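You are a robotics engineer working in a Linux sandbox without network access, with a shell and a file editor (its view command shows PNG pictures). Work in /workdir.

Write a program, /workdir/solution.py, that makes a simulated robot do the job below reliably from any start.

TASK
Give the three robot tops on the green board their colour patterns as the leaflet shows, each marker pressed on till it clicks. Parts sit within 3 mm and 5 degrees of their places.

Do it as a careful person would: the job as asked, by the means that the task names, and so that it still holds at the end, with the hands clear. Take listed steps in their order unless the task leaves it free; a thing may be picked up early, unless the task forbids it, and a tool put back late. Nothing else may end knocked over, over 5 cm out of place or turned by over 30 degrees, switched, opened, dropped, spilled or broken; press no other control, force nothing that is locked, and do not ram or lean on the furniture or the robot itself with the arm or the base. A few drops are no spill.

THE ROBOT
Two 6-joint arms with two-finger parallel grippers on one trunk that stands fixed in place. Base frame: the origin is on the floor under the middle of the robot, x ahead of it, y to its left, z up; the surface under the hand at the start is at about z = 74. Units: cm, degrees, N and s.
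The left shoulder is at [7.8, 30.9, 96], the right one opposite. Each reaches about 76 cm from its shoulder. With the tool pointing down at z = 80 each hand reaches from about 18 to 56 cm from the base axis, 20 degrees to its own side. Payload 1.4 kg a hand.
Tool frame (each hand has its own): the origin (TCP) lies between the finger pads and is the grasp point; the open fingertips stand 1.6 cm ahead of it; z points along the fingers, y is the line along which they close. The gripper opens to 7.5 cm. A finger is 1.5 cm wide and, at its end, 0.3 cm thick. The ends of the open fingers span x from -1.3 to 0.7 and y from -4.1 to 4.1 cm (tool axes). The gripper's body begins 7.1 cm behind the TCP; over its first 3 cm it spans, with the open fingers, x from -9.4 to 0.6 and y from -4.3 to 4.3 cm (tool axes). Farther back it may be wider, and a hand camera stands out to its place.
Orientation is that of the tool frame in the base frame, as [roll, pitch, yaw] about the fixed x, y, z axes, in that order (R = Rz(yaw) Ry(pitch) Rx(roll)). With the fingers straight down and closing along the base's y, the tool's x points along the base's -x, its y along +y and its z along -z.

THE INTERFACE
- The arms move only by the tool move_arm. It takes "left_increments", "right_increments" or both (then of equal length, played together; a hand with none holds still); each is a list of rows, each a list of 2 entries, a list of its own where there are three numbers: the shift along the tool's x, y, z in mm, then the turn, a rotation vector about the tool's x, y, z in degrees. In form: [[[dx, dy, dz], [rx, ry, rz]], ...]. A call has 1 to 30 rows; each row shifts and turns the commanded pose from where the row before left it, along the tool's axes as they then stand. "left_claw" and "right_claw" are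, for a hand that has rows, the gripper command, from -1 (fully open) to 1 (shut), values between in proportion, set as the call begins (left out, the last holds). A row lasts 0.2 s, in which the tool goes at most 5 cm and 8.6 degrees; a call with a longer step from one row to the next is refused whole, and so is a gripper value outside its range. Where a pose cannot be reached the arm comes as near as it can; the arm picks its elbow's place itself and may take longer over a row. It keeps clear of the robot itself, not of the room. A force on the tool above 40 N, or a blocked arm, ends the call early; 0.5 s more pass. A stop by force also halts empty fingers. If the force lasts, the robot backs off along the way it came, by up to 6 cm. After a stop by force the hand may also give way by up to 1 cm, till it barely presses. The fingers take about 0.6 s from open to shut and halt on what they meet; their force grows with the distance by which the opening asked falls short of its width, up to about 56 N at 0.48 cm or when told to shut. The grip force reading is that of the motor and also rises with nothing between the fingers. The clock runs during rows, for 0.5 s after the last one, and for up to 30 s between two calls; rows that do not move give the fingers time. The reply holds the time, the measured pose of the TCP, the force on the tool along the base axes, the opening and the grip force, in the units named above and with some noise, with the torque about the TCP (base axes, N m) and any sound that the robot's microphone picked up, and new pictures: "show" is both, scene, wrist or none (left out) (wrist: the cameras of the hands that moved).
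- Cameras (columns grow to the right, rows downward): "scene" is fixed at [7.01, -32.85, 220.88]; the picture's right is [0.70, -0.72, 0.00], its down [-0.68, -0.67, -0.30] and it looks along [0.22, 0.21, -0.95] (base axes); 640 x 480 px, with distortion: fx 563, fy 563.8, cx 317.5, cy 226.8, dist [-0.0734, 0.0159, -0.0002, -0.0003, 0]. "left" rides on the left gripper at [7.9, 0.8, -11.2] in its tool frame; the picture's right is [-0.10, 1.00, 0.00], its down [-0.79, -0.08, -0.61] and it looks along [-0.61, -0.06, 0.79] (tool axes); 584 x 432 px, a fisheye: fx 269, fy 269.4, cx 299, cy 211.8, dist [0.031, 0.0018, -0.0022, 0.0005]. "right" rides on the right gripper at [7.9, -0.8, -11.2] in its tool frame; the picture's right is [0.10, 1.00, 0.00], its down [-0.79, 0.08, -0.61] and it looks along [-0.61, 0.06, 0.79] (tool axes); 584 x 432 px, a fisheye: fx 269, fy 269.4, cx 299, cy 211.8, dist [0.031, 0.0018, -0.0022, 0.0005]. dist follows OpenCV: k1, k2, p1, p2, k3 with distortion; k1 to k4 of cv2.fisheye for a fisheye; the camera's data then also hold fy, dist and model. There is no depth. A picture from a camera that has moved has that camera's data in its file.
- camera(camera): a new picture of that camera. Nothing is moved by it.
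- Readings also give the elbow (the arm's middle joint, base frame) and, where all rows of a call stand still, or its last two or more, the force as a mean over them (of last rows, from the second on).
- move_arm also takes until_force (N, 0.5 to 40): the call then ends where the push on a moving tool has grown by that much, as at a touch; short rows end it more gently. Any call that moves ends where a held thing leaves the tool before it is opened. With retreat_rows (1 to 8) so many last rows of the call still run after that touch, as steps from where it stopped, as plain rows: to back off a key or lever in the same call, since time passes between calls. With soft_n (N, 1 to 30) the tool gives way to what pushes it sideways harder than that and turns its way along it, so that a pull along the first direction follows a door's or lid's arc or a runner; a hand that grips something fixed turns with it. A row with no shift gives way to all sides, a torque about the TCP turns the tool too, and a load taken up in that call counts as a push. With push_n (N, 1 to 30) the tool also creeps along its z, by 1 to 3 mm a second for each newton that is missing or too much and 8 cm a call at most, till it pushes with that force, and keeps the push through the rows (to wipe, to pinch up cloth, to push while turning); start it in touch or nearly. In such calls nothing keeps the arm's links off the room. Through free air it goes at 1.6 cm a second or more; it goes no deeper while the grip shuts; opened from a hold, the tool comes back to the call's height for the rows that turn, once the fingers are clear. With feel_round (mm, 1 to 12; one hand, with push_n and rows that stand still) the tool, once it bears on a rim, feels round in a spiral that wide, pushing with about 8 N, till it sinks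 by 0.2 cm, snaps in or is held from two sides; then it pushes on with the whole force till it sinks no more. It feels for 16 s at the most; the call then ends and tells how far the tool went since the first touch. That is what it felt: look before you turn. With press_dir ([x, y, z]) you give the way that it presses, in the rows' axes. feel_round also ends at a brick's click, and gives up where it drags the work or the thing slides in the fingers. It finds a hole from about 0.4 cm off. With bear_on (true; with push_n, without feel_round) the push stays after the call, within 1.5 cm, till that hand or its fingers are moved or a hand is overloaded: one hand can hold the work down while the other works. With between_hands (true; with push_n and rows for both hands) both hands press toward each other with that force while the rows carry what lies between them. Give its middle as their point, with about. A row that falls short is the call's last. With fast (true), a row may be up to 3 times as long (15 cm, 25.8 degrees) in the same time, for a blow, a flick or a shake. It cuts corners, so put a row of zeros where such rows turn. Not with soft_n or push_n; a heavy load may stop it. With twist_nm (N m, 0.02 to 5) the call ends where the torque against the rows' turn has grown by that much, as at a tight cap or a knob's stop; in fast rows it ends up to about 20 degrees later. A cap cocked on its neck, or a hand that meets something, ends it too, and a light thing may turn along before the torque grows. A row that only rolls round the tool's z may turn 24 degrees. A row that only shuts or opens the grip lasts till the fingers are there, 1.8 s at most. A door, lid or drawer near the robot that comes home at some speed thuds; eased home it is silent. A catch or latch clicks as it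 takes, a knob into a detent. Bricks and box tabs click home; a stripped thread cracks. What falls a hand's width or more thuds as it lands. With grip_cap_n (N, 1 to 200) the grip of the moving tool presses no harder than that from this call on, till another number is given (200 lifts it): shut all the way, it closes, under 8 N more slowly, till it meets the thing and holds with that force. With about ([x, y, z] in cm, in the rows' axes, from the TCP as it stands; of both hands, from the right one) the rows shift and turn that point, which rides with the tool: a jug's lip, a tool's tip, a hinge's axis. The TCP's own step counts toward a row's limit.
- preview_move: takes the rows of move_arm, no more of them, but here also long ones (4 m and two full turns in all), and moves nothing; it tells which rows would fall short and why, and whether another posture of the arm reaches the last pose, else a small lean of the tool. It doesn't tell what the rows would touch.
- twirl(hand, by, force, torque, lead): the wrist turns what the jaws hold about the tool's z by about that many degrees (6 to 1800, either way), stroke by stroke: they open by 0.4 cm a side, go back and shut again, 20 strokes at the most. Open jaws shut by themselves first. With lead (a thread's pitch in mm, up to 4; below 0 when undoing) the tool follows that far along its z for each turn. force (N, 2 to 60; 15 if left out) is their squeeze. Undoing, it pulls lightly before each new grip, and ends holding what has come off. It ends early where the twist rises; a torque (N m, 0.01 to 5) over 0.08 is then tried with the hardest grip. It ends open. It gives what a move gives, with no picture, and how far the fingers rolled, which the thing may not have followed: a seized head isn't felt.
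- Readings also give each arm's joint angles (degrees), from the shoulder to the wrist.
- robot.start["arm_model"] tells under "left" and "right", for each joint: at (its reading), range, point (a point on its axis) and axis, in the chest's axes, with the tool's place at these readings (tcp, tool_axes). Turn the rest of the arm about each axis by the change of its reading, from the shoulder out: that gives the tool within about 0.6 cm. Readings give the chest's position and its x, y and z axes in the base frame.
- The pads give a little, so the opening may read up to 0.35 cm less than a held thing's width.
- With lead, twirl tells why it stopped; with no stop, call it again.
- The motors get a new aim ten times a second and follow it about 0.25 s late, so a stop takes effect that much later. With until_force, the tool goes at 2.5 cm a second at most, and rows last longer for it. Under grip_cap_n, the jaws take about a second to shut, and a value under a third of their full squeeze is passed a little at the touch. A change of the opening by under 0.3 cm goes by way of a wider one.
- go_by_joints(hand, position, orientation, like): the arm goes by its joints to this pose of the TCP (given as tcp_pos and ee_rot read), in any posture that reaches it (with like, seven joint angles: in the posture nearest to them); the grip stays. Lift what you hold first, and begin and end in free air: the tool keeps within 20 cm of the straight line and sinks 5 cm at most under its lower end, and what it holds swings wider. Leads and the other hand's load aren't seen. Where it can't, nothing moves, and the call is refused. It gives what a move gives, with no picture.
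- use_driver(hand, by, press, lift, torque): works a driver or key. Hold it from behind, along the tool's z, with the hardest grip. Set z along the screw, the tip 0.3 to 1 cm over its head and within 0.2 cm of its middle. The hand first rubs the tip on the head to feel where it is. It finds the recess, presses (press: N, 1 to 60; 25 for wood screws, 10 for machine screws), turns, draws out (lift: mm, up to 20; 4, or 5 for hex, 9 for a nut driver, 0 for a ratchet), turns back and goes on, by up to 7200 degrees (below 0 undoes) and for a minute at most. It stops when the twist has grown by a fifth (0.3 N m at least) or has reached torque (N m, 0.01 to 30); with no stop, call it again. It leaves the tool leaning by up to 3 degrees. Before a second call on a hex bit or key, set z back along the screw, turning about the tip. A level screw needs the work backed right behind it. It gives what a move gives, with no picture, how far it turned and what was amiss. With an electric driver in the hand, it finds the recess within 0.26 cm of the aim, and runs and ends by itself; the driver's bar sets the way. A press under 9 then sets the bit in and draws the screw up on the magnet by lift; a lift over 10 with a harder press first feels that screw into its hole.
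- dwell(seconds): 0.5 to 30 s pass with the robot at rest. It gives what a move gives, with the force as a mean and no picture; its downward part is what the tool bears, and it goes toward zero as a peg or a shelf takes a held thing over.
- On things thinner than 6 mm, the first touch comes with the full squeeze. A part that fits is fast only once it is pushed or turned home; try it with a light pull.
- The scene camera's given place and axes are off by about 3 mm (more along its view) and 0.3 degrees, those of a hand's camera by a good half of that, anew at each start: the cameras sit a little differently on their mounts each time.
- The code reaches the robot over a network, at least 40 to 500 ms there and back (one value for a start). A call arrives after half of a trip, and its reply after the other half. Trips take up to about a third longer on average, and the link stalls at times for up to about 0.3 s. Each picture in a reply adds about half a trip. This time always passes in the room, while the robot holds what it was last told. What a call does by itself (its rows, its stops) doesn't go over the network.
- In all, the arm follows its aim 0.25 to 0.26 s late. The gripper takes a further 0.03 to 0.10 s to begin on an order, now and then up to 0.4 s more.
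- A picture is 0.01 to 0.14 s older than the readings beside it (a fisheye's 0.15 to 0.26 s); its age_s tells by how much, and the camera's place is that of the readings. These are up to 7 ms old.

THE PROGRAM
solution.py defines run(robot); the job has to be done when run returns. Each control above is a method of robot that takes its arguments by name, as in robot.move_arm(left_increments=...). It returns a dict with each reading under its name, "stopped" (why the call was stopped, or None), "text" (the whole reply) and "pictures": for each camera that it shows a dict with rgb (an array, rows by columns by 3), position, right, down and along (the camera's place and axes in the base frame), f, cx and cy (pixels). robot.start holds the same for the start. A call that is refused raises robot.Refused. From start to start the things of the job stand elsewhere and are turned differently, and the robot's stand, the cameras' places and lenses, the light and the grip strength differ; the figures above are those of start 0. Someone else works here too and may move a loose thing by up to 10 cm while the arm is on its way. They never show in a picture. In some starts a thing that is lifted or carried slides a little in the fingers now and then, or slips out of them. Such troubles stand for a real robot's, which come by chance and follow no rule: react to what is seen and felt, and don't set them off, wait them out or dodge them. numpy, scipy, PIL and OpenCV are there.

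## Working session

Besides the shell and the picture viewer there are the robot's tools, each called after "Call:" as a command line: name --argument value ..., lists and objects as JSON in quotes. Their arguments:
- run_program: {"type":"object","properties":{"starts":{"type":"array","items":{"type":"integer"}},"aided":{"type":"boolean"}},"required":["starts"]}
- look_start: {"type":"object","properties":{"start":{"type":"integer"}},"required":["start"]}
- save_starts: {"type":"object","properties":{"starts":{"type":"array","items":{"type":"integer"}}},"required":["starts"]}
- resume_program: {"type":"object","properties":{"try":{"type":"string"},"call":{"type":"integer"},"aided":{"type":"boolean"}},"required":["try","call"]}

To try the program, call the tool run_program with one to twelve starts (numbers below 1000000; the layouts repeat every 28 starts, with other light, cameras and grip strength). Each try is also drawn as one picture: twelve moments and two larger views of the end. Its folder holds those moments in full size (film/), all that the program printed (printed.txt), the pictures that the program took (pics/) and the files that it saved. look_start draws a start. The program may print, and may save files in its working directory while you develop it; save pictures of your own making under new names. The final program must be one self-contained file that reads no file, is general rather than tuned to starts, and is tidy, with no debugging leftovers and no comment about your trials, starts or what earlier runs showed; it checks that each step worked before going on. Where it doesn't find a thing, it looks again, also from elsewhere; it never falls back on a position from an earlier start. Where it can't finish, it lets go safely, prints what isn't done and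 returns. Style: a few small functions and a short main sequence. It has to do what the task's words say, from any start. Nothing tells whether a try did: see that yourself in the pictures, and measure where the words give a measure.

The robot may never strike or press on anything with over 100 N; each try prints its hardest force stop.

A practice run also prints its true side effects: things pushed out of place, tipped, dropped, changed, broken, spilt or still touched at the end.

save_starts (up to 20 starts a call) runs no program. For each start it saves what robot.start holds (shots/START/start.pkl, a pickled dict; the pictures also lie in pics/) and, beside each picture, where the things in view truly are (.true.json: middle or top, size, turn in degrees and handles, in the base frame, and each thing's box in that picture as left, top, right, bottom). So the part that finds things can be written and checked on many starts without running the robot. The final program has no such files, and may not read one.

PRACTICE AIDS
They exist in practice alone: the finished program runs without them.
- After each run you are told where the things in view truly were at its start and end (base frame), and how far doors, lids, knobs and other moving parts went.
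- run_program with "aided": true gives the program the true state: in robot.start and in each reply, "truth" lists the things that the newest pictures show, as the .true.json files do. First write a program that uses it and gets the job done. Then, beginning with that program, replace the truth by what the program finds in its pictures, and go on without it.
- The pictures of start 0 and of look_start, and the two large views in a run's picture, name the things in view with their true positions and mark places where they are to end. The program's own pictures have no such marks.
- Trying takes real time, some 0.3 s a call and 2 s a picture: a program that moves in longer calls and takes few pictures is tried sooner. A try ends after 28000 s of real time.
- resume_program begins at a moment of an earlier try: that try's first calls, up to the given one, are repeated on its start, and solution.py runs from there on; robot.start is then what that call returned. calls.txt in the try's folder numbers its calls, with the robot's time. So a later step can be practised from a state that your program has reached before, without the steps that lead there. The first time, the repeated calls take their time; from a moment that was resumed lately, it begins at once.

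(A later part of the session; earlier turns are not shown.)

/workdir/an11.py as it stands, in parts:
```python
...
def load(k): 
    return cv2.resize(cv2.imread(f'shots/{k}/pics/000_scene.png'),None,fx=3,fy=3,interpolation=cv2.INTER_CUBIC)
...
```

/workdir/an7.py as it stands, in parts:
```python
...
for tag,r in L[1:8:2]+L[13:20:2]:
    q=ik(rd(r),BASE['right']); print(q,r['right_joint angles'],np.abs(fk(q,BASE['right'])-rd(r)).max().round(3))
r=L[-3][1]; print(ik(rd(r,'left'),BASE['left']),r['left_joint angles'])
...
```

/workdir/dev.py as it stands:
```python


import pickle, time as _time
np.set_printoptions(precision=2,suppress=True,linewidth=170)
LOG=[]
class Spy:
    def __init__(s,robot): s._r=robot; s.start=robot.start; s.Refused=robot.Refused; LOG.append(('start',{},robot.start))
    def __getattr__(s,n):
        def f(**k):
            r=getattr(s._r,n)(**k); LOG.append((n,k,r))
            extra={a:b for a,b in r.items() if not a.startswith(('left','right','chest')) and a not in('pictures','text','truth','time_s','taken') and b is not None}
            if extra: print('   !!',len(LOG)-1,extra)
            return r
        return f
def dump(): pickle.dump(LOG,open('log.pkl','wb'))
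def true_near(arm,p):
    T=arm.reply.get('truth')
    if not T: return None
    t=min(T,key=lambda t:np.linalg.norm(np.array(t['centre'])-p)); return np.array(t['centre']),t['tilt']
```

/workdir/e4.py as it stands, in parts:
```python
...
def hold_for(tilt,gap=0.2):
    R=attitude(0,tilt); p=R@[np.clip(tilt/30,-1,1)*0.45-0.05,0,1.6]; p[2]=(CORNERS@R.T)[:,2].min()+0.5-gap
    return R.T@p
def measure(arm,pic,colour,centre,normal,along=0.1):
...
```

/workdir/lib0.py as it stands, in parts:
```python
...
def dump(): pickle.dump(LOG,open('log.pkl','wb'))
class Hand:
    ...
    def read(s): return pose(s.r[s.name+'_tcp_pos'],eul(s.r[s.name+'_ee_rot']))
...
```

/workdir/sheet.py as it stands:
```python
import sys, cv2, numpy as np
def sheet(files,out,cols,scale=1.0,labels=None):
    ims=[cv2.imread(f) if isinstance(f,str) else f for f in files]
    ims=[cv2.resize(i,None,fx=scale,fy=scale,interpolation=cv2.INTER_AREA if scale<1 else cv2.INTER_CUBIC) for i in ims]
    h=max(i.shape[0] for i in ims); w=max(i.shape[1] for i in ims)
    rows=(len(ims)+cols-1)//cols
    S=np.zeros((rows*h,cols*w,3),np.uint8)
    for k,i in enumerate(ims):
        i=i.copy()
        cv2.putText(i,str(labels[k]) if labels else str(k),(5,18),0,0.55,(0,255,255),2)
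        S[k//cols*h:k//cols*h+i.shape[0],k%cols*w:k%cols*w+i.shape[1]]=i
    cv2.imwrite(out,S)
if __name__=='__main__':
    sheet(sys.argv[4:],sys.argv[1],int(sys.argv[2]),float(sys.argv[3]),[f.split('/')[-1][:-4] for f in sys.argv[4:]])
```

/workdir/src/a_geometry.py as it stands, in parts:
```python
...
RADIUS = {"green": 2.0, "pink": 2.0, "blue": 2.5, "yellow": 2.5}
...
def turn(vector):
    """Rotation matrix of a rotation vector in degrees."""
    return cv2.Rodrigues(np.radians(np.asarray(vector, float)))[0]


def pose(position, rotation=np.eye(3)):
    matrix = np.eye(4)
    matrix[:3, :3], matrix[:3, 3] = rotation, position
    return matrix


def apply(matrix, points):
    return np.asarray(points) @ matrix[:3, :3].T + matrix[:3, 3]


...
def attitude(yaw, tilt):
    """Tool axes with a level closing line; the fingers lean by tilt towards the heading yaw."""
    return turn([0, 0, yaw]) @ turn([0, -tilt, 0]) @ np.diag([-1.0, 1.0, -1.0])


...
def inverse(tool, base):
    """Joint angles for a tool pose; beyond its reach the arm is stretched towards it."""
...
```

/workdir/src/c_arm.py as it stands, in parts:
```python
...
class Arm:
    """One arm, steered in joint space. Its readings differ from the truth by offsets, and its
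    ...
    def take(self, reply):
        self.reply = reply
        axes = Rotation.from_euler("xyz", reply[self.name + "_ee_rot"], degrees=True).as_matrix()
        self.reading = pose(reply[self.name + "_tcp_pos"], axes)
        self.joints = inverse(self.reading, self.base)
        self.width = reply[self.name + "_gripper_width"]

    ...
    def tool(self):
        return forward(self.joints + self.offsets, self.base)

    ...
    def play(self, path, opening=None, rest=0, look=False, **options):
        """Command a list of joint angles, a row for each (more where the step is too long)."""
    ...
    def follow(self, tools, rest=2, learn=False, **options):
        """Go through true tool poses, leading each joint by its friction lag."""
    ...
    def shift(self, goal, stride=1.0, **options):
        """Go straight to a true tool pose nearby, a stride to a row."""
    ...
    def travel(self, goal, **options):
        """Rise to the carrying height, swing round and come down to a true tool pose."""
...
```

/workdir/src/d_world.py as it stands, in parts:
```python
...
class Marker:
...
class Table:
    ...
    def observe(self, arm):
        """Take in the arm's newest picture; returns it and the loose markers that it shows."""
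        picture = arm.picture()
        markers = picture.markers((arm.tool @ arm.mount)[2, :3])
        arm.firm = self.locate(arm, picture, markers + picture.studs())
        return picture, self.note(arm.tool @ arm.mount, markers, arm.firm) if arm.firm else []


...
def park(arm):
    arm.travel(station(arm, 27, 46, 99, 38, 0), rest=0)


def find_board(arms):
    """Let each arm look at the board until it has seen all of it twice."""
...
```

View /workdir/tmp/leaf.png

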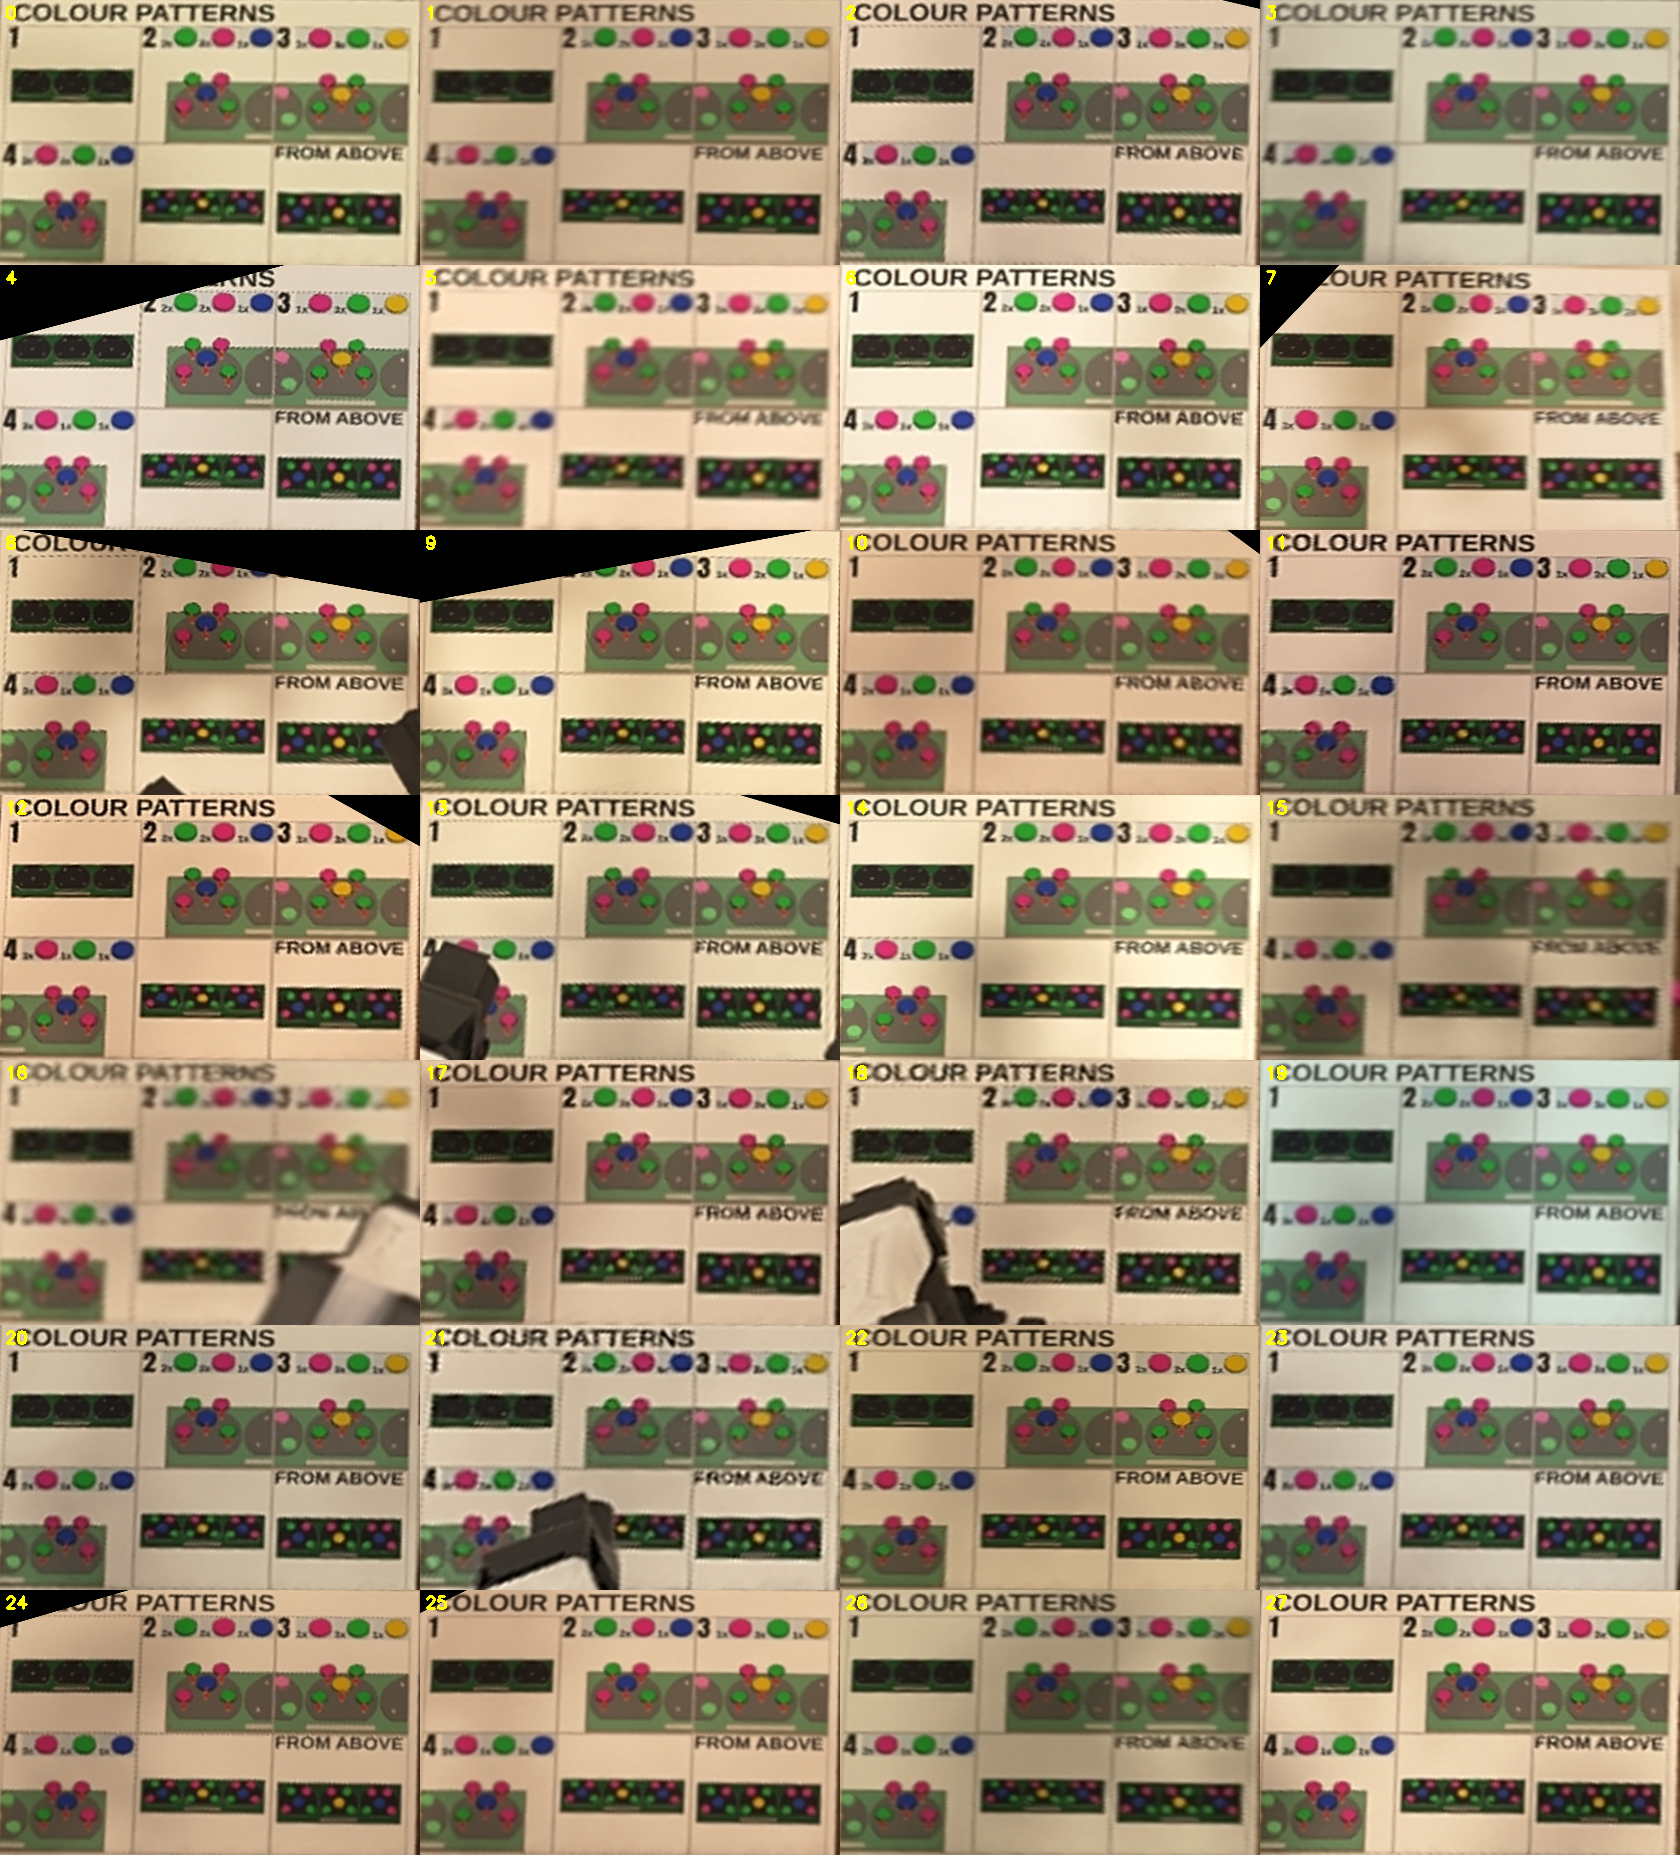

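```bash
cd /workdir && cat shots/0/pics/000_scene.json; cat lib0.py | head -60; cat > an12.py <<'E'
import cv2, numpy as np, pickle, json
from scipy.optimize import least_squares
np.set_printoptions(precision=1,suppress=True,linewidth=170)
Q=pickle.load(open('tmp/leafquads.pkl','rb'))
exec(open('src/a_geometry.py').read())
def cam(k):
    d=pickle.load(open(f'shots/{k}/start.pkl','rb'))['pictures']['scene']
    K=np.array([[d['f'],0,d['cx']],[0,d['fy'],d['cy']],[0,0,1]]); A=np.c_[d['right'],d['down'],d['along']]
    return d,K,A,np.array(d['position']),np.array(d['dist'])
def proj(c,P):
    d,K,A,p,dist=c
    return cv2.projectPoints(((P-p)@A).reshape(-1,1,3),np.zeros(3),np.zeros(3),K,dist)[0][:,0]
C=[cam(k) for k in range(28)]
def corners(s,x):
    w,h,lean,z0=s
    P=np.array([[h*np.sin(np.radians(lean)),w/2,z0+h*np.cos(np.radians(lean))],[h*np.sin(np.radians(lean)),-w/2,z0+h*np.cos(np.radians(lean))],[0,-w/2,z0],[0,w/2,z0]])
    return apply(pose([x[0],x[1],0],turn([0,0,x[2]])),P)
def f(x):
    return np.concatenate([(proj(C[k],corners([*x[:3],74],x[3+3*k:6+3*k]))-Q[k]).ravel() for k in range(28)])
s=least_squares(f,np.r_[42,30,28,np.tile([68,0,0],28)],loss='soft_l1')
print(s.x[:3],np.abs(s.fun).mean())
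L=s.x[3:].reshape(-1,3)
# board from green mask
B=[]
for k in range(28):
    d,K,A,p,dist=C[k]
    xs,ys=np.arange(15,90,0.25),np.arange(-60,60,0.25)
    X,Y=np.meshgrid(xs,ys,indexing='ij'); uv=proj(C[k],np.c_[X.ravel(),Y.ravel(),np.full(X.size,75.2)]).astype(np.float32).reshape(*X.shape,2)
    top=cv2.remap(d['rgb'],uv[...,0],uv[...,1],cv2.INTER_LINEAR)
    cv2.imwrite(f'tmp/top{k}.png',top[::-1,::-1,::-1])
    t=top.astype(float); g=(t[...,1]>1.15*t[...,0])&(t[...,1]>1.1*t[...,2])&(t[...,1]<125)&(X<L[k,0]-2)
    T=json.load(open(f'shots/{k}/pics/000_scene.true.json'))['things']
    for m in T: g&=np.hypot(X-m['centre'][0],Y-m['centre'][1])>3.3
    g=cv2.morphologyEx(g.astype(np.uint8),cv2.MORPH_OPEN,np.ones((3,3)))
    pts=np.c_[X[g>0],Y[g>0]].astype(np.float32)
    (cx,cy),(w,h),a=cv2.minAreaRect(pts)
    if w>h: w,h,a=h,w,a-90
    B.append((cx,cy,a))
    rel=apply(np.linalg.inv(pose([cx,cy,0],turn([0,0,a]))),[*L[k,:2],0])
    M=apply(np.linalg.inv(pose([*L[k,:2],0],turn([0,0,L[k,2]]))),np.array([m['centre'] for m in T]))[:,:2]
    M=M[(M[:,0]>-11)&(np.abs(M[:,1])<30)]
    print(k,'board',np.array([cx,cy,a,w,h]),'leaf',L[k],'rel',rel[:2],round(L[k,2]-a,1),' near',*M)
pickle.dump((np.array(B),L),open('tmp/layout.pkl','wb'))
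E
python an12.py
```

```text
{"position": [7.01, -32.85, 220.88], "right": [0.6976, -0.7165, 0.0], "down": [-0.6831, -0.665, -0.3019], "along": [0.2163, 0.2106, -0.9533], "f": 563.0, "cx": 317.5, "cy": 226.8, "fy": 563.8, "dist": [-0.0734, 0.0159, -0.0002, -0.0003, 0], "model": "radial", "age_s": 0.091}import numpy as np, cv2, pickle, time
from scipy.spatial.transform import Rotation as Rot
np.set_printoptions(precision=2,suppress=True,linewidth=160)
def pose(p,R):
    T=np.eye(4); T[:3,:3]=R; T[:3,3]=p; return T
def eul(a): return Rot.from_euler('xyz',a,degrees=True).as_matrix()
def rv(v): return Rot.from_rotvec(v,degrees=True).as_matrix()
def tool_R(yaw=0,tilt=0):
    return rv([0,0,yaw])@rv([0,-tilt,0])@np.diag([-1.,1,-1])
LOG=[]
def log(r,tag=''):
    LOG.append((tag,r)); return r
def dump(): pickle.dump(LOG,open('log.pkl','wb'))
class Hand:
    def __init__(s,robot,name):
        s.robot=robot; s.name=name; s.r=robot.start; s.cmd=s.read()
    def read(s): return pose(s.r[s.name+'_tcp_pos'],eul(s.r[s.name+'_ee_rot']))
    def rows(s,A,B,step=4.0,ang=8.0):
        d=np.linalg.norm(B[:3,3]-A[:3,3]); w=Rot.from_matrix(A[:3,:3].T@B[:3,:3]).as_rotvec(degrees=True)
        n=max(1,int(np.ceil(max(d/step,np.linalg.norm(w)/ang))))
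        return [[list(map(float,10*(A[:3,:3]@rv(w*k/n)).T@(B[:3,3]-A[:3,3])/n)),list(map(float,w/n))] for k in range(n)]
    def go(s,T,claw=None,show=None,step=4.0,still=0,tag='',**kw):
        rows=s.rows(s.cmd,T,step)+[[[0,0,0],[0,0,0]]]*still
        a={s.name+'_increments':rows}
        if claw is not None: a[s.name+'_claw']=claw
        if show: a['show']=show
        s.r=log(s.robot.move_arm(**a,**kw),tag); s.cmd=T.copy()
        s.say(tag); return s.r
    def say(s,tag):
        M=s.read(); r=s.r; n=s.name
        print(f"{tag:10s} t={r['time_s']:.1f} pos",M[:3,3],'err',M[:3,3]-s.cmd[:3,3],'rot',Rot.from_matrix(M[:3,:3]@s.cmd[:3,:3].T).as_rotvec(degrees=True),'F',r[n+'_wrist_force'],'w',r[n+'_gripper_width'],r[n+'_finger_force'],r['stopped'],{k:v for k,v in r.items() if not k.startswith(('left','right','chest')) and k not in('pictures','text','truth','time_s','stopped')})
BASE={'left':np.array([6,30,96.]),'right':np.array([6,-30,96.])}
def ik(T,base):
    """joint angles (right-arm signs): yaw, shoulder, elbow, pitch, swing, roll"""
    x,z=T[:3,0],T[:3,2]; w=T[:3,3]-16.63*z-4.4*x-base
    a=np.arctan2(w[1],w[0]); B=rv([0,0,np.degrees(a)]); w,x,z=w@B,x@B,z@B
    swing=np.arccos(np.clip(z[1],-1,1)); dip=np.arctan2(-z[2],z[0])
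    u,v=w[0]-2-7.4*np.cos(dip),w[2]+7.4*np.sin(dip); d=np.hypot(u,v); L1,L2=26.4,25.22
    if d>L1+L2-.02: return None
    sh=np.arctan2(u,v)-np.arccos((d*d+L1*L1-L2*L2)/(2*d*L1))
    el=np.pi-np.arccos((L1*L1+L2*L2-d*d)/(2*L1*L2))+np.arctan2(6,24.5)
    x0=np.array([-np.sin(dip),0,-np.cos(dip)])
    roll=-np.arctan2(np.cross(x0,x)@z,x0@x)
    return np.degrees([a,sh,el,dip+np.pi/2-sh-el,np.pi-swing,-roll])
def fk(q,base):
    a,sh,el,pt,sw,ro=q
    T=pose(base,rv([0,0,a]))@pose([2,0,0],rv([0,sh,0]))@pose([0,0,26.4],rv([0,el-90,0]))@pose([24.5,0,6],rv([0,pt,0]))
    T=T@pose([7.4,0,0],rv([0,0,sw-90]))@pose([0,0,0],rv([ro,0,0]))
    return T@pose([16.63,0,-4.4],np.array([[0,0,1],[0,1,0],[-1,0,0.]]))
[42.1 29.7 29.6] 0.9239738986028561
0 board [49.8 -8.1  0.  19.  55.2] leaf [70.2 -5.1 -1.9] rel [20.4  3. ] -1.9  near [-8.  12.7]
1 board [49.2  1.   0.  19.  54.5] leaf [70.1 -9.  -3.2] rel [ 20.8 -10. ] -3.2  near [-7.8 23.3] [ -5.5 -18.2]
2 board [49.4  5.9 -0.5 19.1 54.9] leaf [67.3 -2.7  2.4] rel [18.  -8.4] 2.9  near [10.5 27.9] [ -0.6 -27.8]
3 board [50.6 -6.8  0.  22.2 70. ] leaf [ 63.8 -16.9  11.5] rel [ 13.2 -10.2] 11.5  near [ -8.5 -26.3] [9.8 0.3]
4 board [44.5 -8.5  0.  19.  47. ] leaf [66.3 -0.6  6. ] rel [21.8  7.9] 6.0  near [-7.9 -1.7] [-5.9 23.2]
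5 board [48.6  1.5  0.  18.8 55. ] leaf [69.   1.9 -3.1] rel [20.4  0.4] -3.1  near [  3.6 -29.5] [-7.3 18.8]
6 board [49.5  6.1  0.  19.  54.8] leaf [69.9 10.  -6. ] rel [20.4  3.8] -6.0  near [-9.7 22.7] [ -4.1 -28.4] [ -5.5 -18.2]
7 board [36.8 -1.9  2.4 33.4 61.6] leaf [ 61.3 -10.2  -8.6] rel [24.1 -9.4] -11.0  near [  0.8 -28.6] [ -6.6 -14.1] [-7.7 -2.4] [8.1 2.8]
8 board [39.  -9.   0.  19.  54.5] leaf [ 58.1 -12.   -1.3] rel [19.1 -3. ] -1.3  near [-6.1 -3.9] [9.5 0.6]
9 board [44.   2.4  0.  19.  51.2] leaf [63.8  5.  -3. ] rel [19.8  2.6] -3.0  near [-10.8  29.7] [-7.1  6.5] [ -4.4 -26. ]
10 board [49.1 -8.8  0.  18.8 54.5] leaf [ 69.5 -15.7   1.1] rel [20.3 -6.9] 1.1  near [-10.3 -26.6] [-7.  12.3] [ -4.9 -10.3]
11 board [44.9 10.6  0.  19.2 65.2] leaf [66.6 -2.4 -0.7] rel [ 21.8 -13. ] -0.7  near
12 board [49.2  5.9  0.  19.  54.7] leaf [66.2 -6.5 12.4] rel [ 17.  -12.3] 12.4  near [ -8.6 -28.5]
13 board [39.2 -4.5  0.  19.  55. ] leaf [61.1  1.2  4.8] rel [21.8  5.7] 4.8  near [-6.4 -3.1] [9.3 0.9]
14 board [44.4 -4.1  0.  19.2 54.2] leaf [ 66.4 -10.2  -4.9] rel [22.  -6.1] -4.9  near [-10.    8.7] [ -7.7 -14.9] [ -9.4 -26.5] [8.6 2. ]
15 board [ 44.9 -14.6   0.   19.2  54.8] leaf [ 63.7 -16.7 -14.7] rel [18.8 -2. ] -14.7  near [8.5 1.8]
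16 board [ 45.2 -14.5   0.3  18.8  55. ] leaf [ 67.  -12.3   0.4] rel [21.7  2.1] 0.1  near [ -6.5 -27.6] [-7.7 16.1]
17 board [44.4 -3.8  0.  18.7 55. ] leaf [62.9 -6.6  5.5] rel [18.5 -2.8] 5.5  near [ 7. 28.] [ -7.  -26.4]
18 board [40.6  2.2  0.  19.2 55.5] leaf [61.9 -1.4 -0.5] rel [21.3 -3.7] -0.5  near [-6.8 29.9] [-10.5 -28. ] [ 7.6 -1.2]
19 board [ 45.2 -13.1   0.   19.5  55.8] leaf [ 67.5 -12.9   0.1] rel [22.3  0.2] 0.1  near [ -9.1 -16.3] [-8.3 11.2] [ 8.2 -0.4]
20 board [43.8  1.8  0.  19.  55. ] leaf [64.7 -6.   4.4] rel [20.9 -7.7] 4.4  near [ 9.8 -0.4]
21 board [43.6 -3.4  0.  19.2 55.2] leaf [64.7 -1.  -6.9] rel [21.1  2.3] -6.9  near [ -5.7 -16.6] [ 9.8 -0.2]
22 board [39.5 -8.3  0.3 19.3 55.6] leaf [60.8 -7.7  6. ] rel [21.3  0.4] 5.7  near [-6.5 17. ] [ 8.2 -1.3]
23 board [ 48.9 -13.3  -0.3  19.1  55.1] leaf [ 68.4 -12.6  -5.2] rel [19.5  0.8] -4.9  near
24 board [ 49.8 -14.    0.   19.   55. ] leaf [ 70.6 -15.1   3.5] rel [20.8 -1.1] 3.5  near [-7.6 -7.4]
25 board [39.5  1.5  0.  19.  55. ] leaf [55.5 -8.  -4.7] rel [16.  -9.5] -4.7  near [ -2.8 -29.2] [-10.4 -22. ]
26 board [44.9 -3.4  0.  29.8 54.8] leaf [ 69.4  -8.5 -10.1] rel [24.6 -5.1] -10.1  near
27 board [52.8 -4.6  0.  26.  55.2] leaf [68.2  3.1 13.6] rel [15.4  7.7] 13.6  near [ -8.8 -25.1]
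```

```bash
cd /workdir && cat > an13.py <<'E'
import cv2, numpy as np, pickle, json
np.set_printoptions(precision=1,suppress=True,linewidth=170)
exec(open('src/a_geometry.py').read())
B,L=pickle.load(open('tmp/layout.pkl','rb'))
ALL={}
for k in range(28):
    M={}
    for c in ('scene','left','right'):
        for m in json.load(open(f'shots/{k}/pics/000_{c}.true.json'))['things']:
            if 'marker' in m['name']: M[tuple(m['centre'])]=m
    P=np.array(list(M)); ALL[k]=P
    d=np.minimum(np.hypot(P[:,0]-6,P[:,1]-30),np.hypot(P[:,0]-6,P[:,1]+30))
    rel=apply(np.linalg.inv(pose([*L[k,:2],0],turn([0,0,L[k,2]]))),P)[:,:2]
    print(k,len(P),'bx',round(B[k,0]),'relx',(P[:,0]-B[k,0]).min().round(),(P[:,0]-B[k,0]).max().round(),'rely',(P[:,1]-B[k,1]).min().round(),(P[:,1]-B[k,1]).max().round(),'FAR',*[(P[i,:2],round(d[i]),rel[i]) for i in np.where(d>58)[0]],'NEAR',*[P[i,:2] for i in np.where((d<21)|(P[:,0]<24))[0]])
E
python an13.py | sed 's/array//g'; python sheet.py tmp/tops.png 4 0.85 tmp/top{0,2,7,8,13,18,22,25}.png
```

```text
0 15 bx 50 relx -18.0 16.0 rely -50.0 41.0 FAR (([62.6,  7.8]), 61, ([-8. , 12.7])) (([ 66., -39.]), 61, ([ -3.1, -34. ])) NEAR
1 15 bx 49 relx -23.0 22.0 rely -42.0 42.0 FAR (([63.6, 14.7]), 60, ([-7.8, 23.3])) (([71.4, 42.7]), 67, ([-1.6, 51.7])) NEAR
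2 15 bx 49 relx -22.0 27.0 rely -43.0 45.0 FAR (([76.6, 25.7]), 71, ([10.5, 27.9])) (([ 67.9, -30.5]), 62, ([ -0.6, -27.8])) NEAR
3 14 bx 51 relx -21.0 15.0 rely -53.0 37.0 FAR (([ 63.9, -60. ]), 65, ([ -8.5, -42.2])) (([65.2, 25.9]), 59, ([ 9.9, 41.7])) NEAR
4 15 bx 44 relx -19.0 14.0 rely -42.0 40.0 FAR (([58.6, -3.1]), 59, ([-7.9, -1.7])) NEAR [ 26.5 -27.8] [25.6 29.1]
5 15 bx 49 relx -21.0 22.0 rely -49.0 50.0 FAR (([ 71. , -27.8]), 65, ([  3.6, -29.5])) NEAR
6 15 bx 50 relx -15.0 15.0 rely -42.0 42.0 FAR (([ 62.8, -17.9]), 58, ([ -4.1, -28.4])) (([62.5, -7.6]), 61, ([ -5.5, -18.2])) (([ 64.1, -34.6]), 58, ([ -1. , -44.9])) NEAR
7 15 bx 37 relx -16.0 21.0 rely -46.0 39.0 FAR NEAR [21.2 19.5] [21.4 10.4] [21.5 28.9] [24.6 37.1]
8 15 bx 39 relx -20.0 29.0 rely -42.0 47.0 FAR (([67.9, 19.9]), 63, ([ 9.1, 32.1])) NEAR [ 24.9 -25.9] [ 22.8 -11.1] [ 21.5 -17.8] [18.8  4.5] [ 20.3 -40. ]
9 15 bx 44 relx -19.0 14.0 rely -45.0 34.0 FAR NEAR
10 15 bx 49 relx -21.0 17.0 rely -48.0 43.0 FAR (([65.7, 28.1]), 60, ([-2.9, 43.9])) (([62.2, -3.5]), 62, ([-7. , 12.3])) (([ 64.8, -26.1]), 59, ([ -4.9, -10.3])) NEAR
11 15 bx 45 relx -20.0 18.0 rely -47.0 42.0 FAR (([62.7, 52.2]), 61, ([-4.6, 54.6])) NEAR [ 25.  -32.8]
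12 15 bx 49 relx -16.0 15.0 rely -46.0 44.0 FAR (([62.8, 48. ]), 60, ([ 8.4, 53.9])) (([ 64. , -36.1]), 58, ([ -8.6, -28.5])) NEAR
13 15 bx 39 relx -20.0 16.0 rely -41.0 46.0 FAR NEAR [ 20.6 -13.6] [20.7 25.6] [ 18.8 -24.9] [23.6  4.1] [20.4 36.3]
14 15 bx 44 relx -19.0 29.0 rely -46.0 41.0 FAR (([73.3, 19.4]), 68, ([ 4.3, 30.1])) (([57.2, -0.7]), 59, ([-10. ,   8.7])) (([69.5, 26.3]), 64, ([-0. , 36.7])) NEAR [ 24.9 -21.8] [25.5 28.3]
15 15 bx 45 relx -20.0 23.0 rely -36.0 42.0 FAR (([67.9, 18.3]), 63, ([-4.8, 34.9])) (([ 64.9, -48.5]), 62, ([  9.3, -30.5])) NEAR [ 25.4 -26.6]
16 14 bx 45 relx -19.0 15.0 rely -42.0 44.0 FAR (([59.2,  3.8]), 59, ([-7.7, 16.1])) NEAR
17 15 bx 44 relx -19.0 23.0 rely -44.0 47.0 FAR (([67.2, 22. ]), 62, ([ 7., 28.])) NEAR [ 26.  -28.1]
18 15 bx 41 relx -22.0 18.0 rely -47.0 44.0 FAR NEAR [ 18.2 -16.3] [21.   1.5] [18.4 22.4] [ 23.7 -37.1] [26.  28.5]
19 15 bx 45 relx -21.0 15.0 rely -35.0 41.0 FAR (([59.2, -1.7]), 60, ([-8.3, 11.2])) NEAR [ 24.1 -26.3]
20 15 bx 44 relx -19.0 14.0 rely -46.0 42.0 FAR NEAR [24.7 37.1] [ 25.7 -33.6]
21 15 bx 44 relx -21.0 16.0 rely -42.0 44.0 FAR NEAR [24.7 20.5] [ 23.  -12.9] [ 26.5 -31.6]
22 15 bx 39 relx -20.0 13.0 rely -46.0 42.0 FAR NEAR [25.4 23.3] [ 19.8 -32.9] [23.3 12.7] [ 22.  -19.8] [23.   0.2]
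23 15 bx 49 relx -21.0 22.0 rely -43.0 48.0 FAR (([69.1, 25.5]), 63, ([-2.7, 38. ])) (([ 71.4, -51.3]), 69, ([  6.5, -38.3])) NEAR
24 15 bx 50 relx -20.0 17.0 rely -39.0 49.0 FAR (([66.9, 29.8]), 61, ([-0.9, 45. ])) NEAR
25 15 bx 40 relx -20.0 20.0 rely -42.0 40.0 FAR NEAR [19.9 -6.2] [21.  36.9] [ 23.8 -38.5] [23.9  6.8] [ 24.3 -29.3]
26 15 bx 45 relx -15.0 20.0 rely -43.0 46.0 FAR (([64.8, 23.3]), 59, ([-10.1,  30.5])) NEAR
27 15 bx 53 relx -25.0 19.0 rely -42.0 46.0 FAR (([ 65.5, -23.4]), 60, ([ -8.8, -25.1])) (([ 71.3, -35.9]), 66, ([ -6.1, -38.6])) NEAR
```

View /workdir/tmp/tops.png

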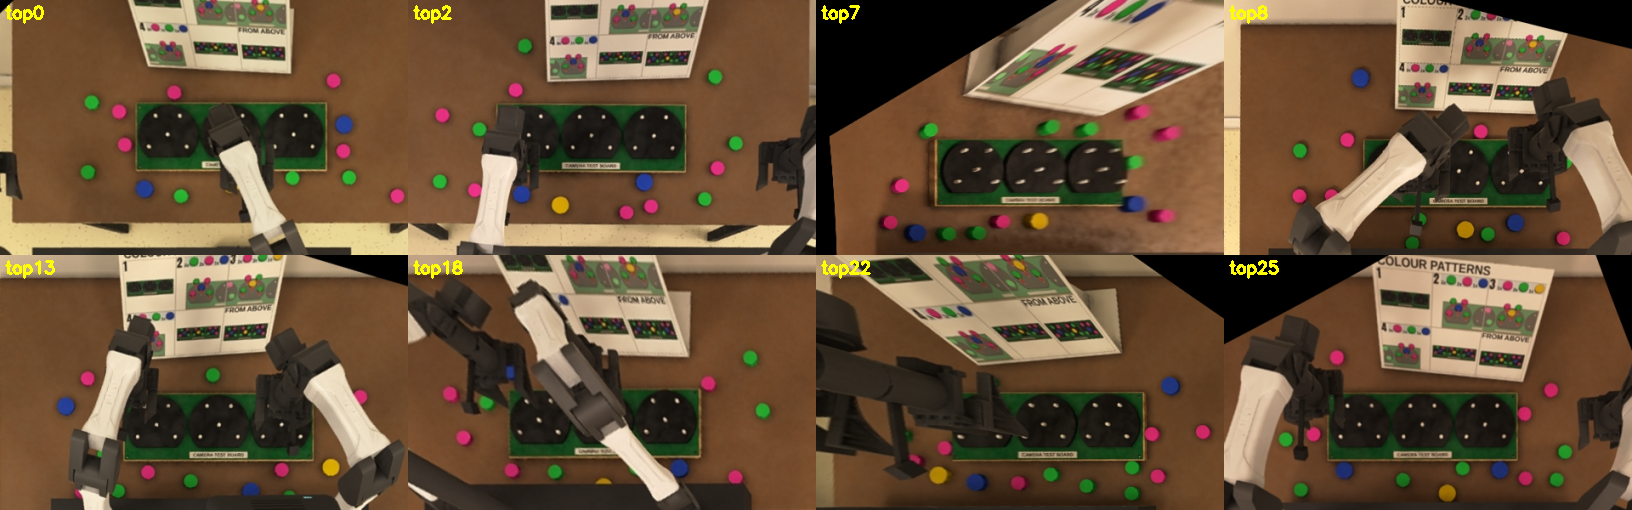

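```bash
cd /workdir && sed -n '1,/^def run/p' e4.py | head -n -1 > e5.py && cat >> e5.py <<'E'
def preview(arm,goal):
    step=np.linalg.inv(arm.command)@goal
    r=arm.robot._r.preview_move(**{arm.name+'_increments':[[(10*step[:3,3]).tolist(),Rotation.from_matrix(step[:3,:3]).as_rotvec(degrees=True).tolist()]]})
    return r['text'][:170].replace('\n',' ')
def lead(arm): return inverse(arm.command,arm.base)-arm.joints
def wiggle(arm,tag):
    q=inverse(arm.command,arm.base); out=[]
    for s in (1,-1):
        arm.play([q+s*np.array([2,-3,3,-3,3,3]),q+s*np.array([2,-3,3,-3,3,3]),q],rest=3); out.append(lead(arm))
    print('   wiggle',tag,'mid',(out[0]+out[1])/2,'half',(out[0]-out[1])/2)
def resync(arm):
    r=arm.reply; n=arm.name
    p,e=r[n+'_tcp_pos'],r[n+'_ee_rot']; arm.command=arm.reading
    arm.take(arm.robot.go_by_joints(hand=n,position=p,orientation=e,like=r[n+'_joint angles']))
    print('   resync moved',arm.reading[:3,3]-p,'t',arm.reply['time_s']-r['time_s'])
def run(robot):
    robot=Spy(robot)
    try:
        arms=[Arm(robot,'left'),Arm(robot,'right')]
        park(arms[1]); park(arms[0])
        arm=arms[0]
        for xy in ((18.2,22.4),(18.2,30),(18.8,4.5)):
            for tilt,head in ((-15,0),(0,0),(10,0),(0,60),(0,90),(20,0),(30,0)):
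                yaw=np.degrees(np.arctan2(xy[1]-30,xy[0]-6))+head; R=attitude(yaw,tilt)
                print(xy,tilt,head,preview(arm,pose(np.r_[xy,74.5]-R@hold_for(tilt),R)))
        table=find_board(arms)
        # drag
        t=[t for t in robot.start['truth'] if t['centre'][0]>75][0]; far=np.array(t['centre'])
        m=min(table.loose,key=lambda m:np.linalg.norm(m.centre-far)); print('far',far,m.centre,m.colour)
        if np.linalg.norm(m.centre-far)>4: m=Marker('green',far,1.0); table.loose.append(m)
        yaw=np.degrees(np.arctan2(*(m.centre-arm.base)[1::-1])); out=turn([0,0,yaw])[:,0]
        for roll in (90,-90):
            R=attitude(yaw,52)@turn([0,0,roll])
            if R[1,0]<0: break
        tip=np.array([0,0,1.6]); print('roll',roll,inverse(pose(m.centre+[0,0,.5]-R@tip,R),arm.base))
        arm.travel(pose(m.centre-12*out+[0,0,8],attitude(yaw,35)),opening=0,rest=3,look=True); table.observe(arm); print(arm.firm,m.centre)
        arm.shift(pose(m.centre-8*out+[0,0,7]-R@tip,R),stride=2,rest=3,look=True); table.observe(arm); print(arm.firm,m.centre)
        for dz in (3.5,1.5):
            arm.shift(pose(m.centre+[0,0,dz]-R@tip,R),stride=1,rest=3,look=True); table.observe(arm); print(dz,arm.firm,apply(arm.tool,tip)-m.centre,m.centre)
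        c=m.centre.copy()
        arm.shift(pose(c+[0,0,0.0]-R@tip,R),stride=.3,rest=3,look=True); table.observe(arm); print('press',arm.firm,apply(arm.tool,tip)-c,arm.reply['left_mean force'],true_near(arm,c))
        for d in (4,8,12):
            arm.follow([pose(c-s*out-R@tip,R) for s in np.linspace(d-3.5,d,8)],rest=3,look=True); table.observe(arm)
            print('drag',d,arm.firm,apply(arm.tool,tip)-c,arm.reply['left_mean force'],true_near(arm,c),m.centre)
        arm.shift(pose(arm.tool[:3,3]+[0,0,7],R)); arm.shift(pose(arm.tool[:3,3]-5*out,attitude(yaw,30)),stride=2)
        wiggle(arm,'tracked')
        for k,(off,tilt) in enumerate((((0.3,0),20),((0,0.3),20),((-0.3,0.2),20),((0.3,-0.3),20))):
            slot=table.slots[k+1]
            m=max([m for m in table.loose if m.centre[0]<58 and np.linalg.norm((m.centre-arm.base)[:2])>28 and RADIUS[m.colour]==2],key=lambda m:m.centre[1])
            slot.colour=m.colour
            print('====',m.colour,m.centre,slot.name,off,tilt)
            yaw=np.degrees(np.arctan2(*(m.centre-arm.base)[1::-1])); R=attitude(yaw,tilt); h=hold_for(tilt); op=2*RADIUS[m.colour]+1.8
            arm.travel(pose(m.centre+[0,0,3]-R@h,R),opening=op,rest=3,look=True); table.observe(arm)
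            for dz in (1.2,0):
                arm.shift(pose(m.centre+[0,0,dz]-R@h,R),stride=.5,rest=3,look=True,learn=dz>0); table.observe(arm)
            arm.play([],opening=0,rest=6,look=True); m.error=1; pic,shown=table.observe(arm)
            held=apply(np.linalg.inv(arm.tool),m.centre); normal=arm.tool[2,:3]
            print('  grip w',arm.width,'plan',h,'plane',held,'fit',measure(arm,pic,m.colour,held,normal)[0])
            table.loose.remove(m)
            yaw=np.degrees(np.arctan2(*(slot.stud-arm.base)[1::-1])); R=attitude(yaw,tilt)
            arm.travel(pose(slot.seat+[0,0,2.5]-R@held,R),rest=3,look=True); pic,_=table.observe(arm)
            print('  carry',arm.firm,measure(arm,pic,m.colour,held,normal)[0])
            aim=slot.seat+[*off,0]
            for dz in (1.2,0.9,0.5):
                arm.shift(pose(aim+[0,0,dz]-R@held,R),stride=.5,rest=3,look=True,learn=dz>1); pic,_=table.observe(arm)
            print('  before',arm.firm,apply(arm.tool,held)-slot.seat,true_near(arm,slot.seat),slot.seat)
            t0=arm.reply['time_s']
            txt=arm.play([],rest=5,look=True,push_n=12,feel_round=5,press_dir=(-arm.reading[2,:3]).tolist()); pic,_=table.observe(arm)
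            print('  after',round(arm.reply['time_s']-t0,1),arm.firm,apply(arm.tool,held)-slot.seat,true_near(arm,slot.seat),arm.reply['left_wrist_force'],'slip',measure(arm,pic,m.colour,held,normal)[0])
            print('  TEXT',[l[:200] for l in txt.split('\n') if not l.startswith(('left','right','chest','truth','time'))][:3])
            arm.command=arm.reading
            arm.play([],opening=2*RADIUS[m.colour]+1.0,rest=3)
            arm.shift(pose(arm.tool[:3,3]+[0,0,9],R),rest=3,look=True)
            slot.filled=True; pic,_=table.observe(arm); print('  up',arm.firm,true_near(arm,slot.seat))
            wiggle(arm,'after feel'); resync(arm); wiggle(arm,'after resync')
        park(arm)
    finally: dump()
E
cat src/a_geometry.py src/b_vision.py src/c_arm.py src/d_world.py dev.py e5.py > solution.py; python -c "import solution"
```

```text
(no output)
```

Call:
run_program --starts '[2]' --aided true

```text
start 2: the program ran to its end; ended at 284 s after 106 calls; force stops 1, the hardest at 40 N; side effects: none; picture: runs/008_start2/film.png
truly, at the start (base frame, cm): team marker middle [36.6, -9.8, 74.5], turned -5.0 degrees; number marker middle [63.6, 28.4, 74.5], turned 63.0 degrees; number marker middle [31.7, -27.6, 74.5], turned 52.0 degrees; number marker middle [76.6, 25.7, 74.5], turned -175.0 degrees; number marker middle [27.6, -4.5, 74.5], turned 9.0 degrees; team marker middle [29.7, 15.0, 74.5], turned 36.0 degrees; number marker middle [36.4, 50.6, 74.5], turned 166.0 degrees; number marker middle [67.9, -30.5, 74.5], turned -157.0 degrees; number marker middle [33.9, 40.2, 74.5], turned -8.0 degrees; number marker middle [51.9, 38.9, 74.5], turned -121.0 degrees; team marker middle [32.8, 26.4, 74.5], turned -4.0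 degrees; number marker middle [48.2, -36.7, 74.5], turned -176.0 degrees; number marker middle [29.4, -11.8, 74.5], turned 115.0 degrees; number marker middle [56.0, 49.9, 74.5], turned -96.0 degrees; number marker middle [40.9, -31.4, 74.5], turned 147.0 degrees
truly, at the end (base frame, cm): team marker middle [36.6, -9.8, 74.5], turned -5.0 degrees; number marker middle [62.1, 28.5, 74.5], turned 63.0 degrees; number marker middle [31.7, -27.6, 74.5], turned 52.0 degrees; number marker middle [76.5, 25.7, 74.5], turned -175.0 degrees; number marker middle [27.6, -4.5, 74.5], turned 9.0 degrees; team marker middle [29.7, 15.0, 74.5], turned 36.0 degrees; number marker middle [55.3, 27.8, 76.4], turned 129.0 degrees; number marker middle [67.9, -30.5, 74.5], turned -157.0 degrees; number marker middle [46.3, 29.8, 76.4], turned -26.0 degrees; number marker middle [46.6, 18.3, 76.9], turned -143.0 degrees; team marker middle [32.8, 26.4, 74.5], turned -4.0 degrees; number marker middle [48.2, -36.7, 74.5], turned -176.0 degrees; number marker middle [29.4, -11.8, 74.5], turned 115.0 degrees; number marker middle [55.4, 21.3, 76.9], turned -124.0 degrees; number marker middle [40.9, -31.4, 74.5], turned 147.0 degrees
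): it sank and bears again, or is held from two sides; the commanded pose is now the measured one']
   !! 62 {'stops so far': '1, the hardest at 40 N'}
   !! 63 {'stops so far': '1, the hardest at 40 N'}
  up 17 (array([46.3, 29.8, 76.4]), 0)
   !! 64 {'stops so far': '1, the hardest at 40 N'}
   !! 65 {'stops so far': '1, the hardest at 40 N'}
   wiggle after feel mid [ 0.   -0.33  0.09 -0.19 -0.16 -0.01] half [-0.22  1.42 -1.28  1.1  -0.76 -0.55]
   !! 66 {'stops so far': '1, the hardest at 40 N'}
   resync moved [-0.05 -0.07 -0.05] t 1.0
   !! 67 {'stops so far': '1, the hardest at 40 N'}
   !! 68 {'stops so far': '1, the hardest at 40 N'}
   wiggle after resync mid [ 0.02 -0.3   0.18 -0.37 -0.14  0.07] half [-0.21  1.36 -1.1   0.92 -0.64 -0.55]
==== green [52.6  38.48 74.5 ] near right of the left top (0.3, -0.3) 20
   !! 69 {'stops so far': '1, the hardest at 40 N'}
   !! 70 {'stops so far': '1, the hardest at 40 N'}
   !! 71 {'stops so far': '1, the hardest at 40 N'}
   !! 72 {'stops so far': '1, the hardest at 40 N'}
  grip w 3.85 plan [0.2  0.   1.46] plane [ 0.26 -0.24  1.67] fit [ 0.26 -0.25  1.67]
   !! 73 {'stops so far': '1, the hardest at 40 N'}
  carry 14 [ 0.33 -0.25  1.57]
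   !! 74 {'stops so far': '1, the hardest at 40 N'}
   !! 75 {'stops so far': '1, the hardest at 40 N'}
   !! 76 {'stops so far': '1, the hardest at 40 N'}
  before 10 [ 0.22 -0.3   0.52] (array([46.2, 18.6, 77.2]), 1) [47.01 18.47 76.4 ]
   !! 77 {'the left tool went since the first touch': [-0.18, 0.02, 0.05], 'stops so far': '1, the hardest at 40 N'}
  after 18.3 10 [ 0.47 -0.4   0.42] (array([46.4, 18.5, 77.1]), 9) [0.3, -1.4, 10.8] slip [ 0.27 -0.25  1.67]
  TEXT ['the left tool went since the first touch: [-0.18, 0.02, 0.05]', 'stops so far: 1, the hardest at 40 N']
   !! 78 {'stops so far': '1, the hardest at 40 N'}
   !! 79 {'stops so far': '1, the hardest at 40 N'}
  up 15 (array([46.6, 18.3, 76.9]), 15)
   !! 80 {'stops so far': '1, the hardest at 40 N'}
   !! 81 {'stops so far': '1, the hardest at 40 N'}
   wiggle after feel mid [-0.57 -4.84  0.04 -5.25 -0.05 -0.93] half [-0.14  1.39 -0.93  0.74 -0.69 -0.49]
   !! 82 {'stops so far': '1, the hardest at 40 N'}
   resync moved [-0.01 -0.06  0.01] t 1.0
   !! 83 {'stops so far': '1, the hardest at 40 N'}
   !! 84 {'stops so far': '1, the hardest at 40 N'}
   wiggle after resync mid [-0.1  -0.02 -0.34  0.07  0.01  0.  ] half [-0.16  1.16 -0.72  0.75 -0.66 -0.56]
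   !! 85 {'stops so far': '1, the hardest at 40 N'}
```

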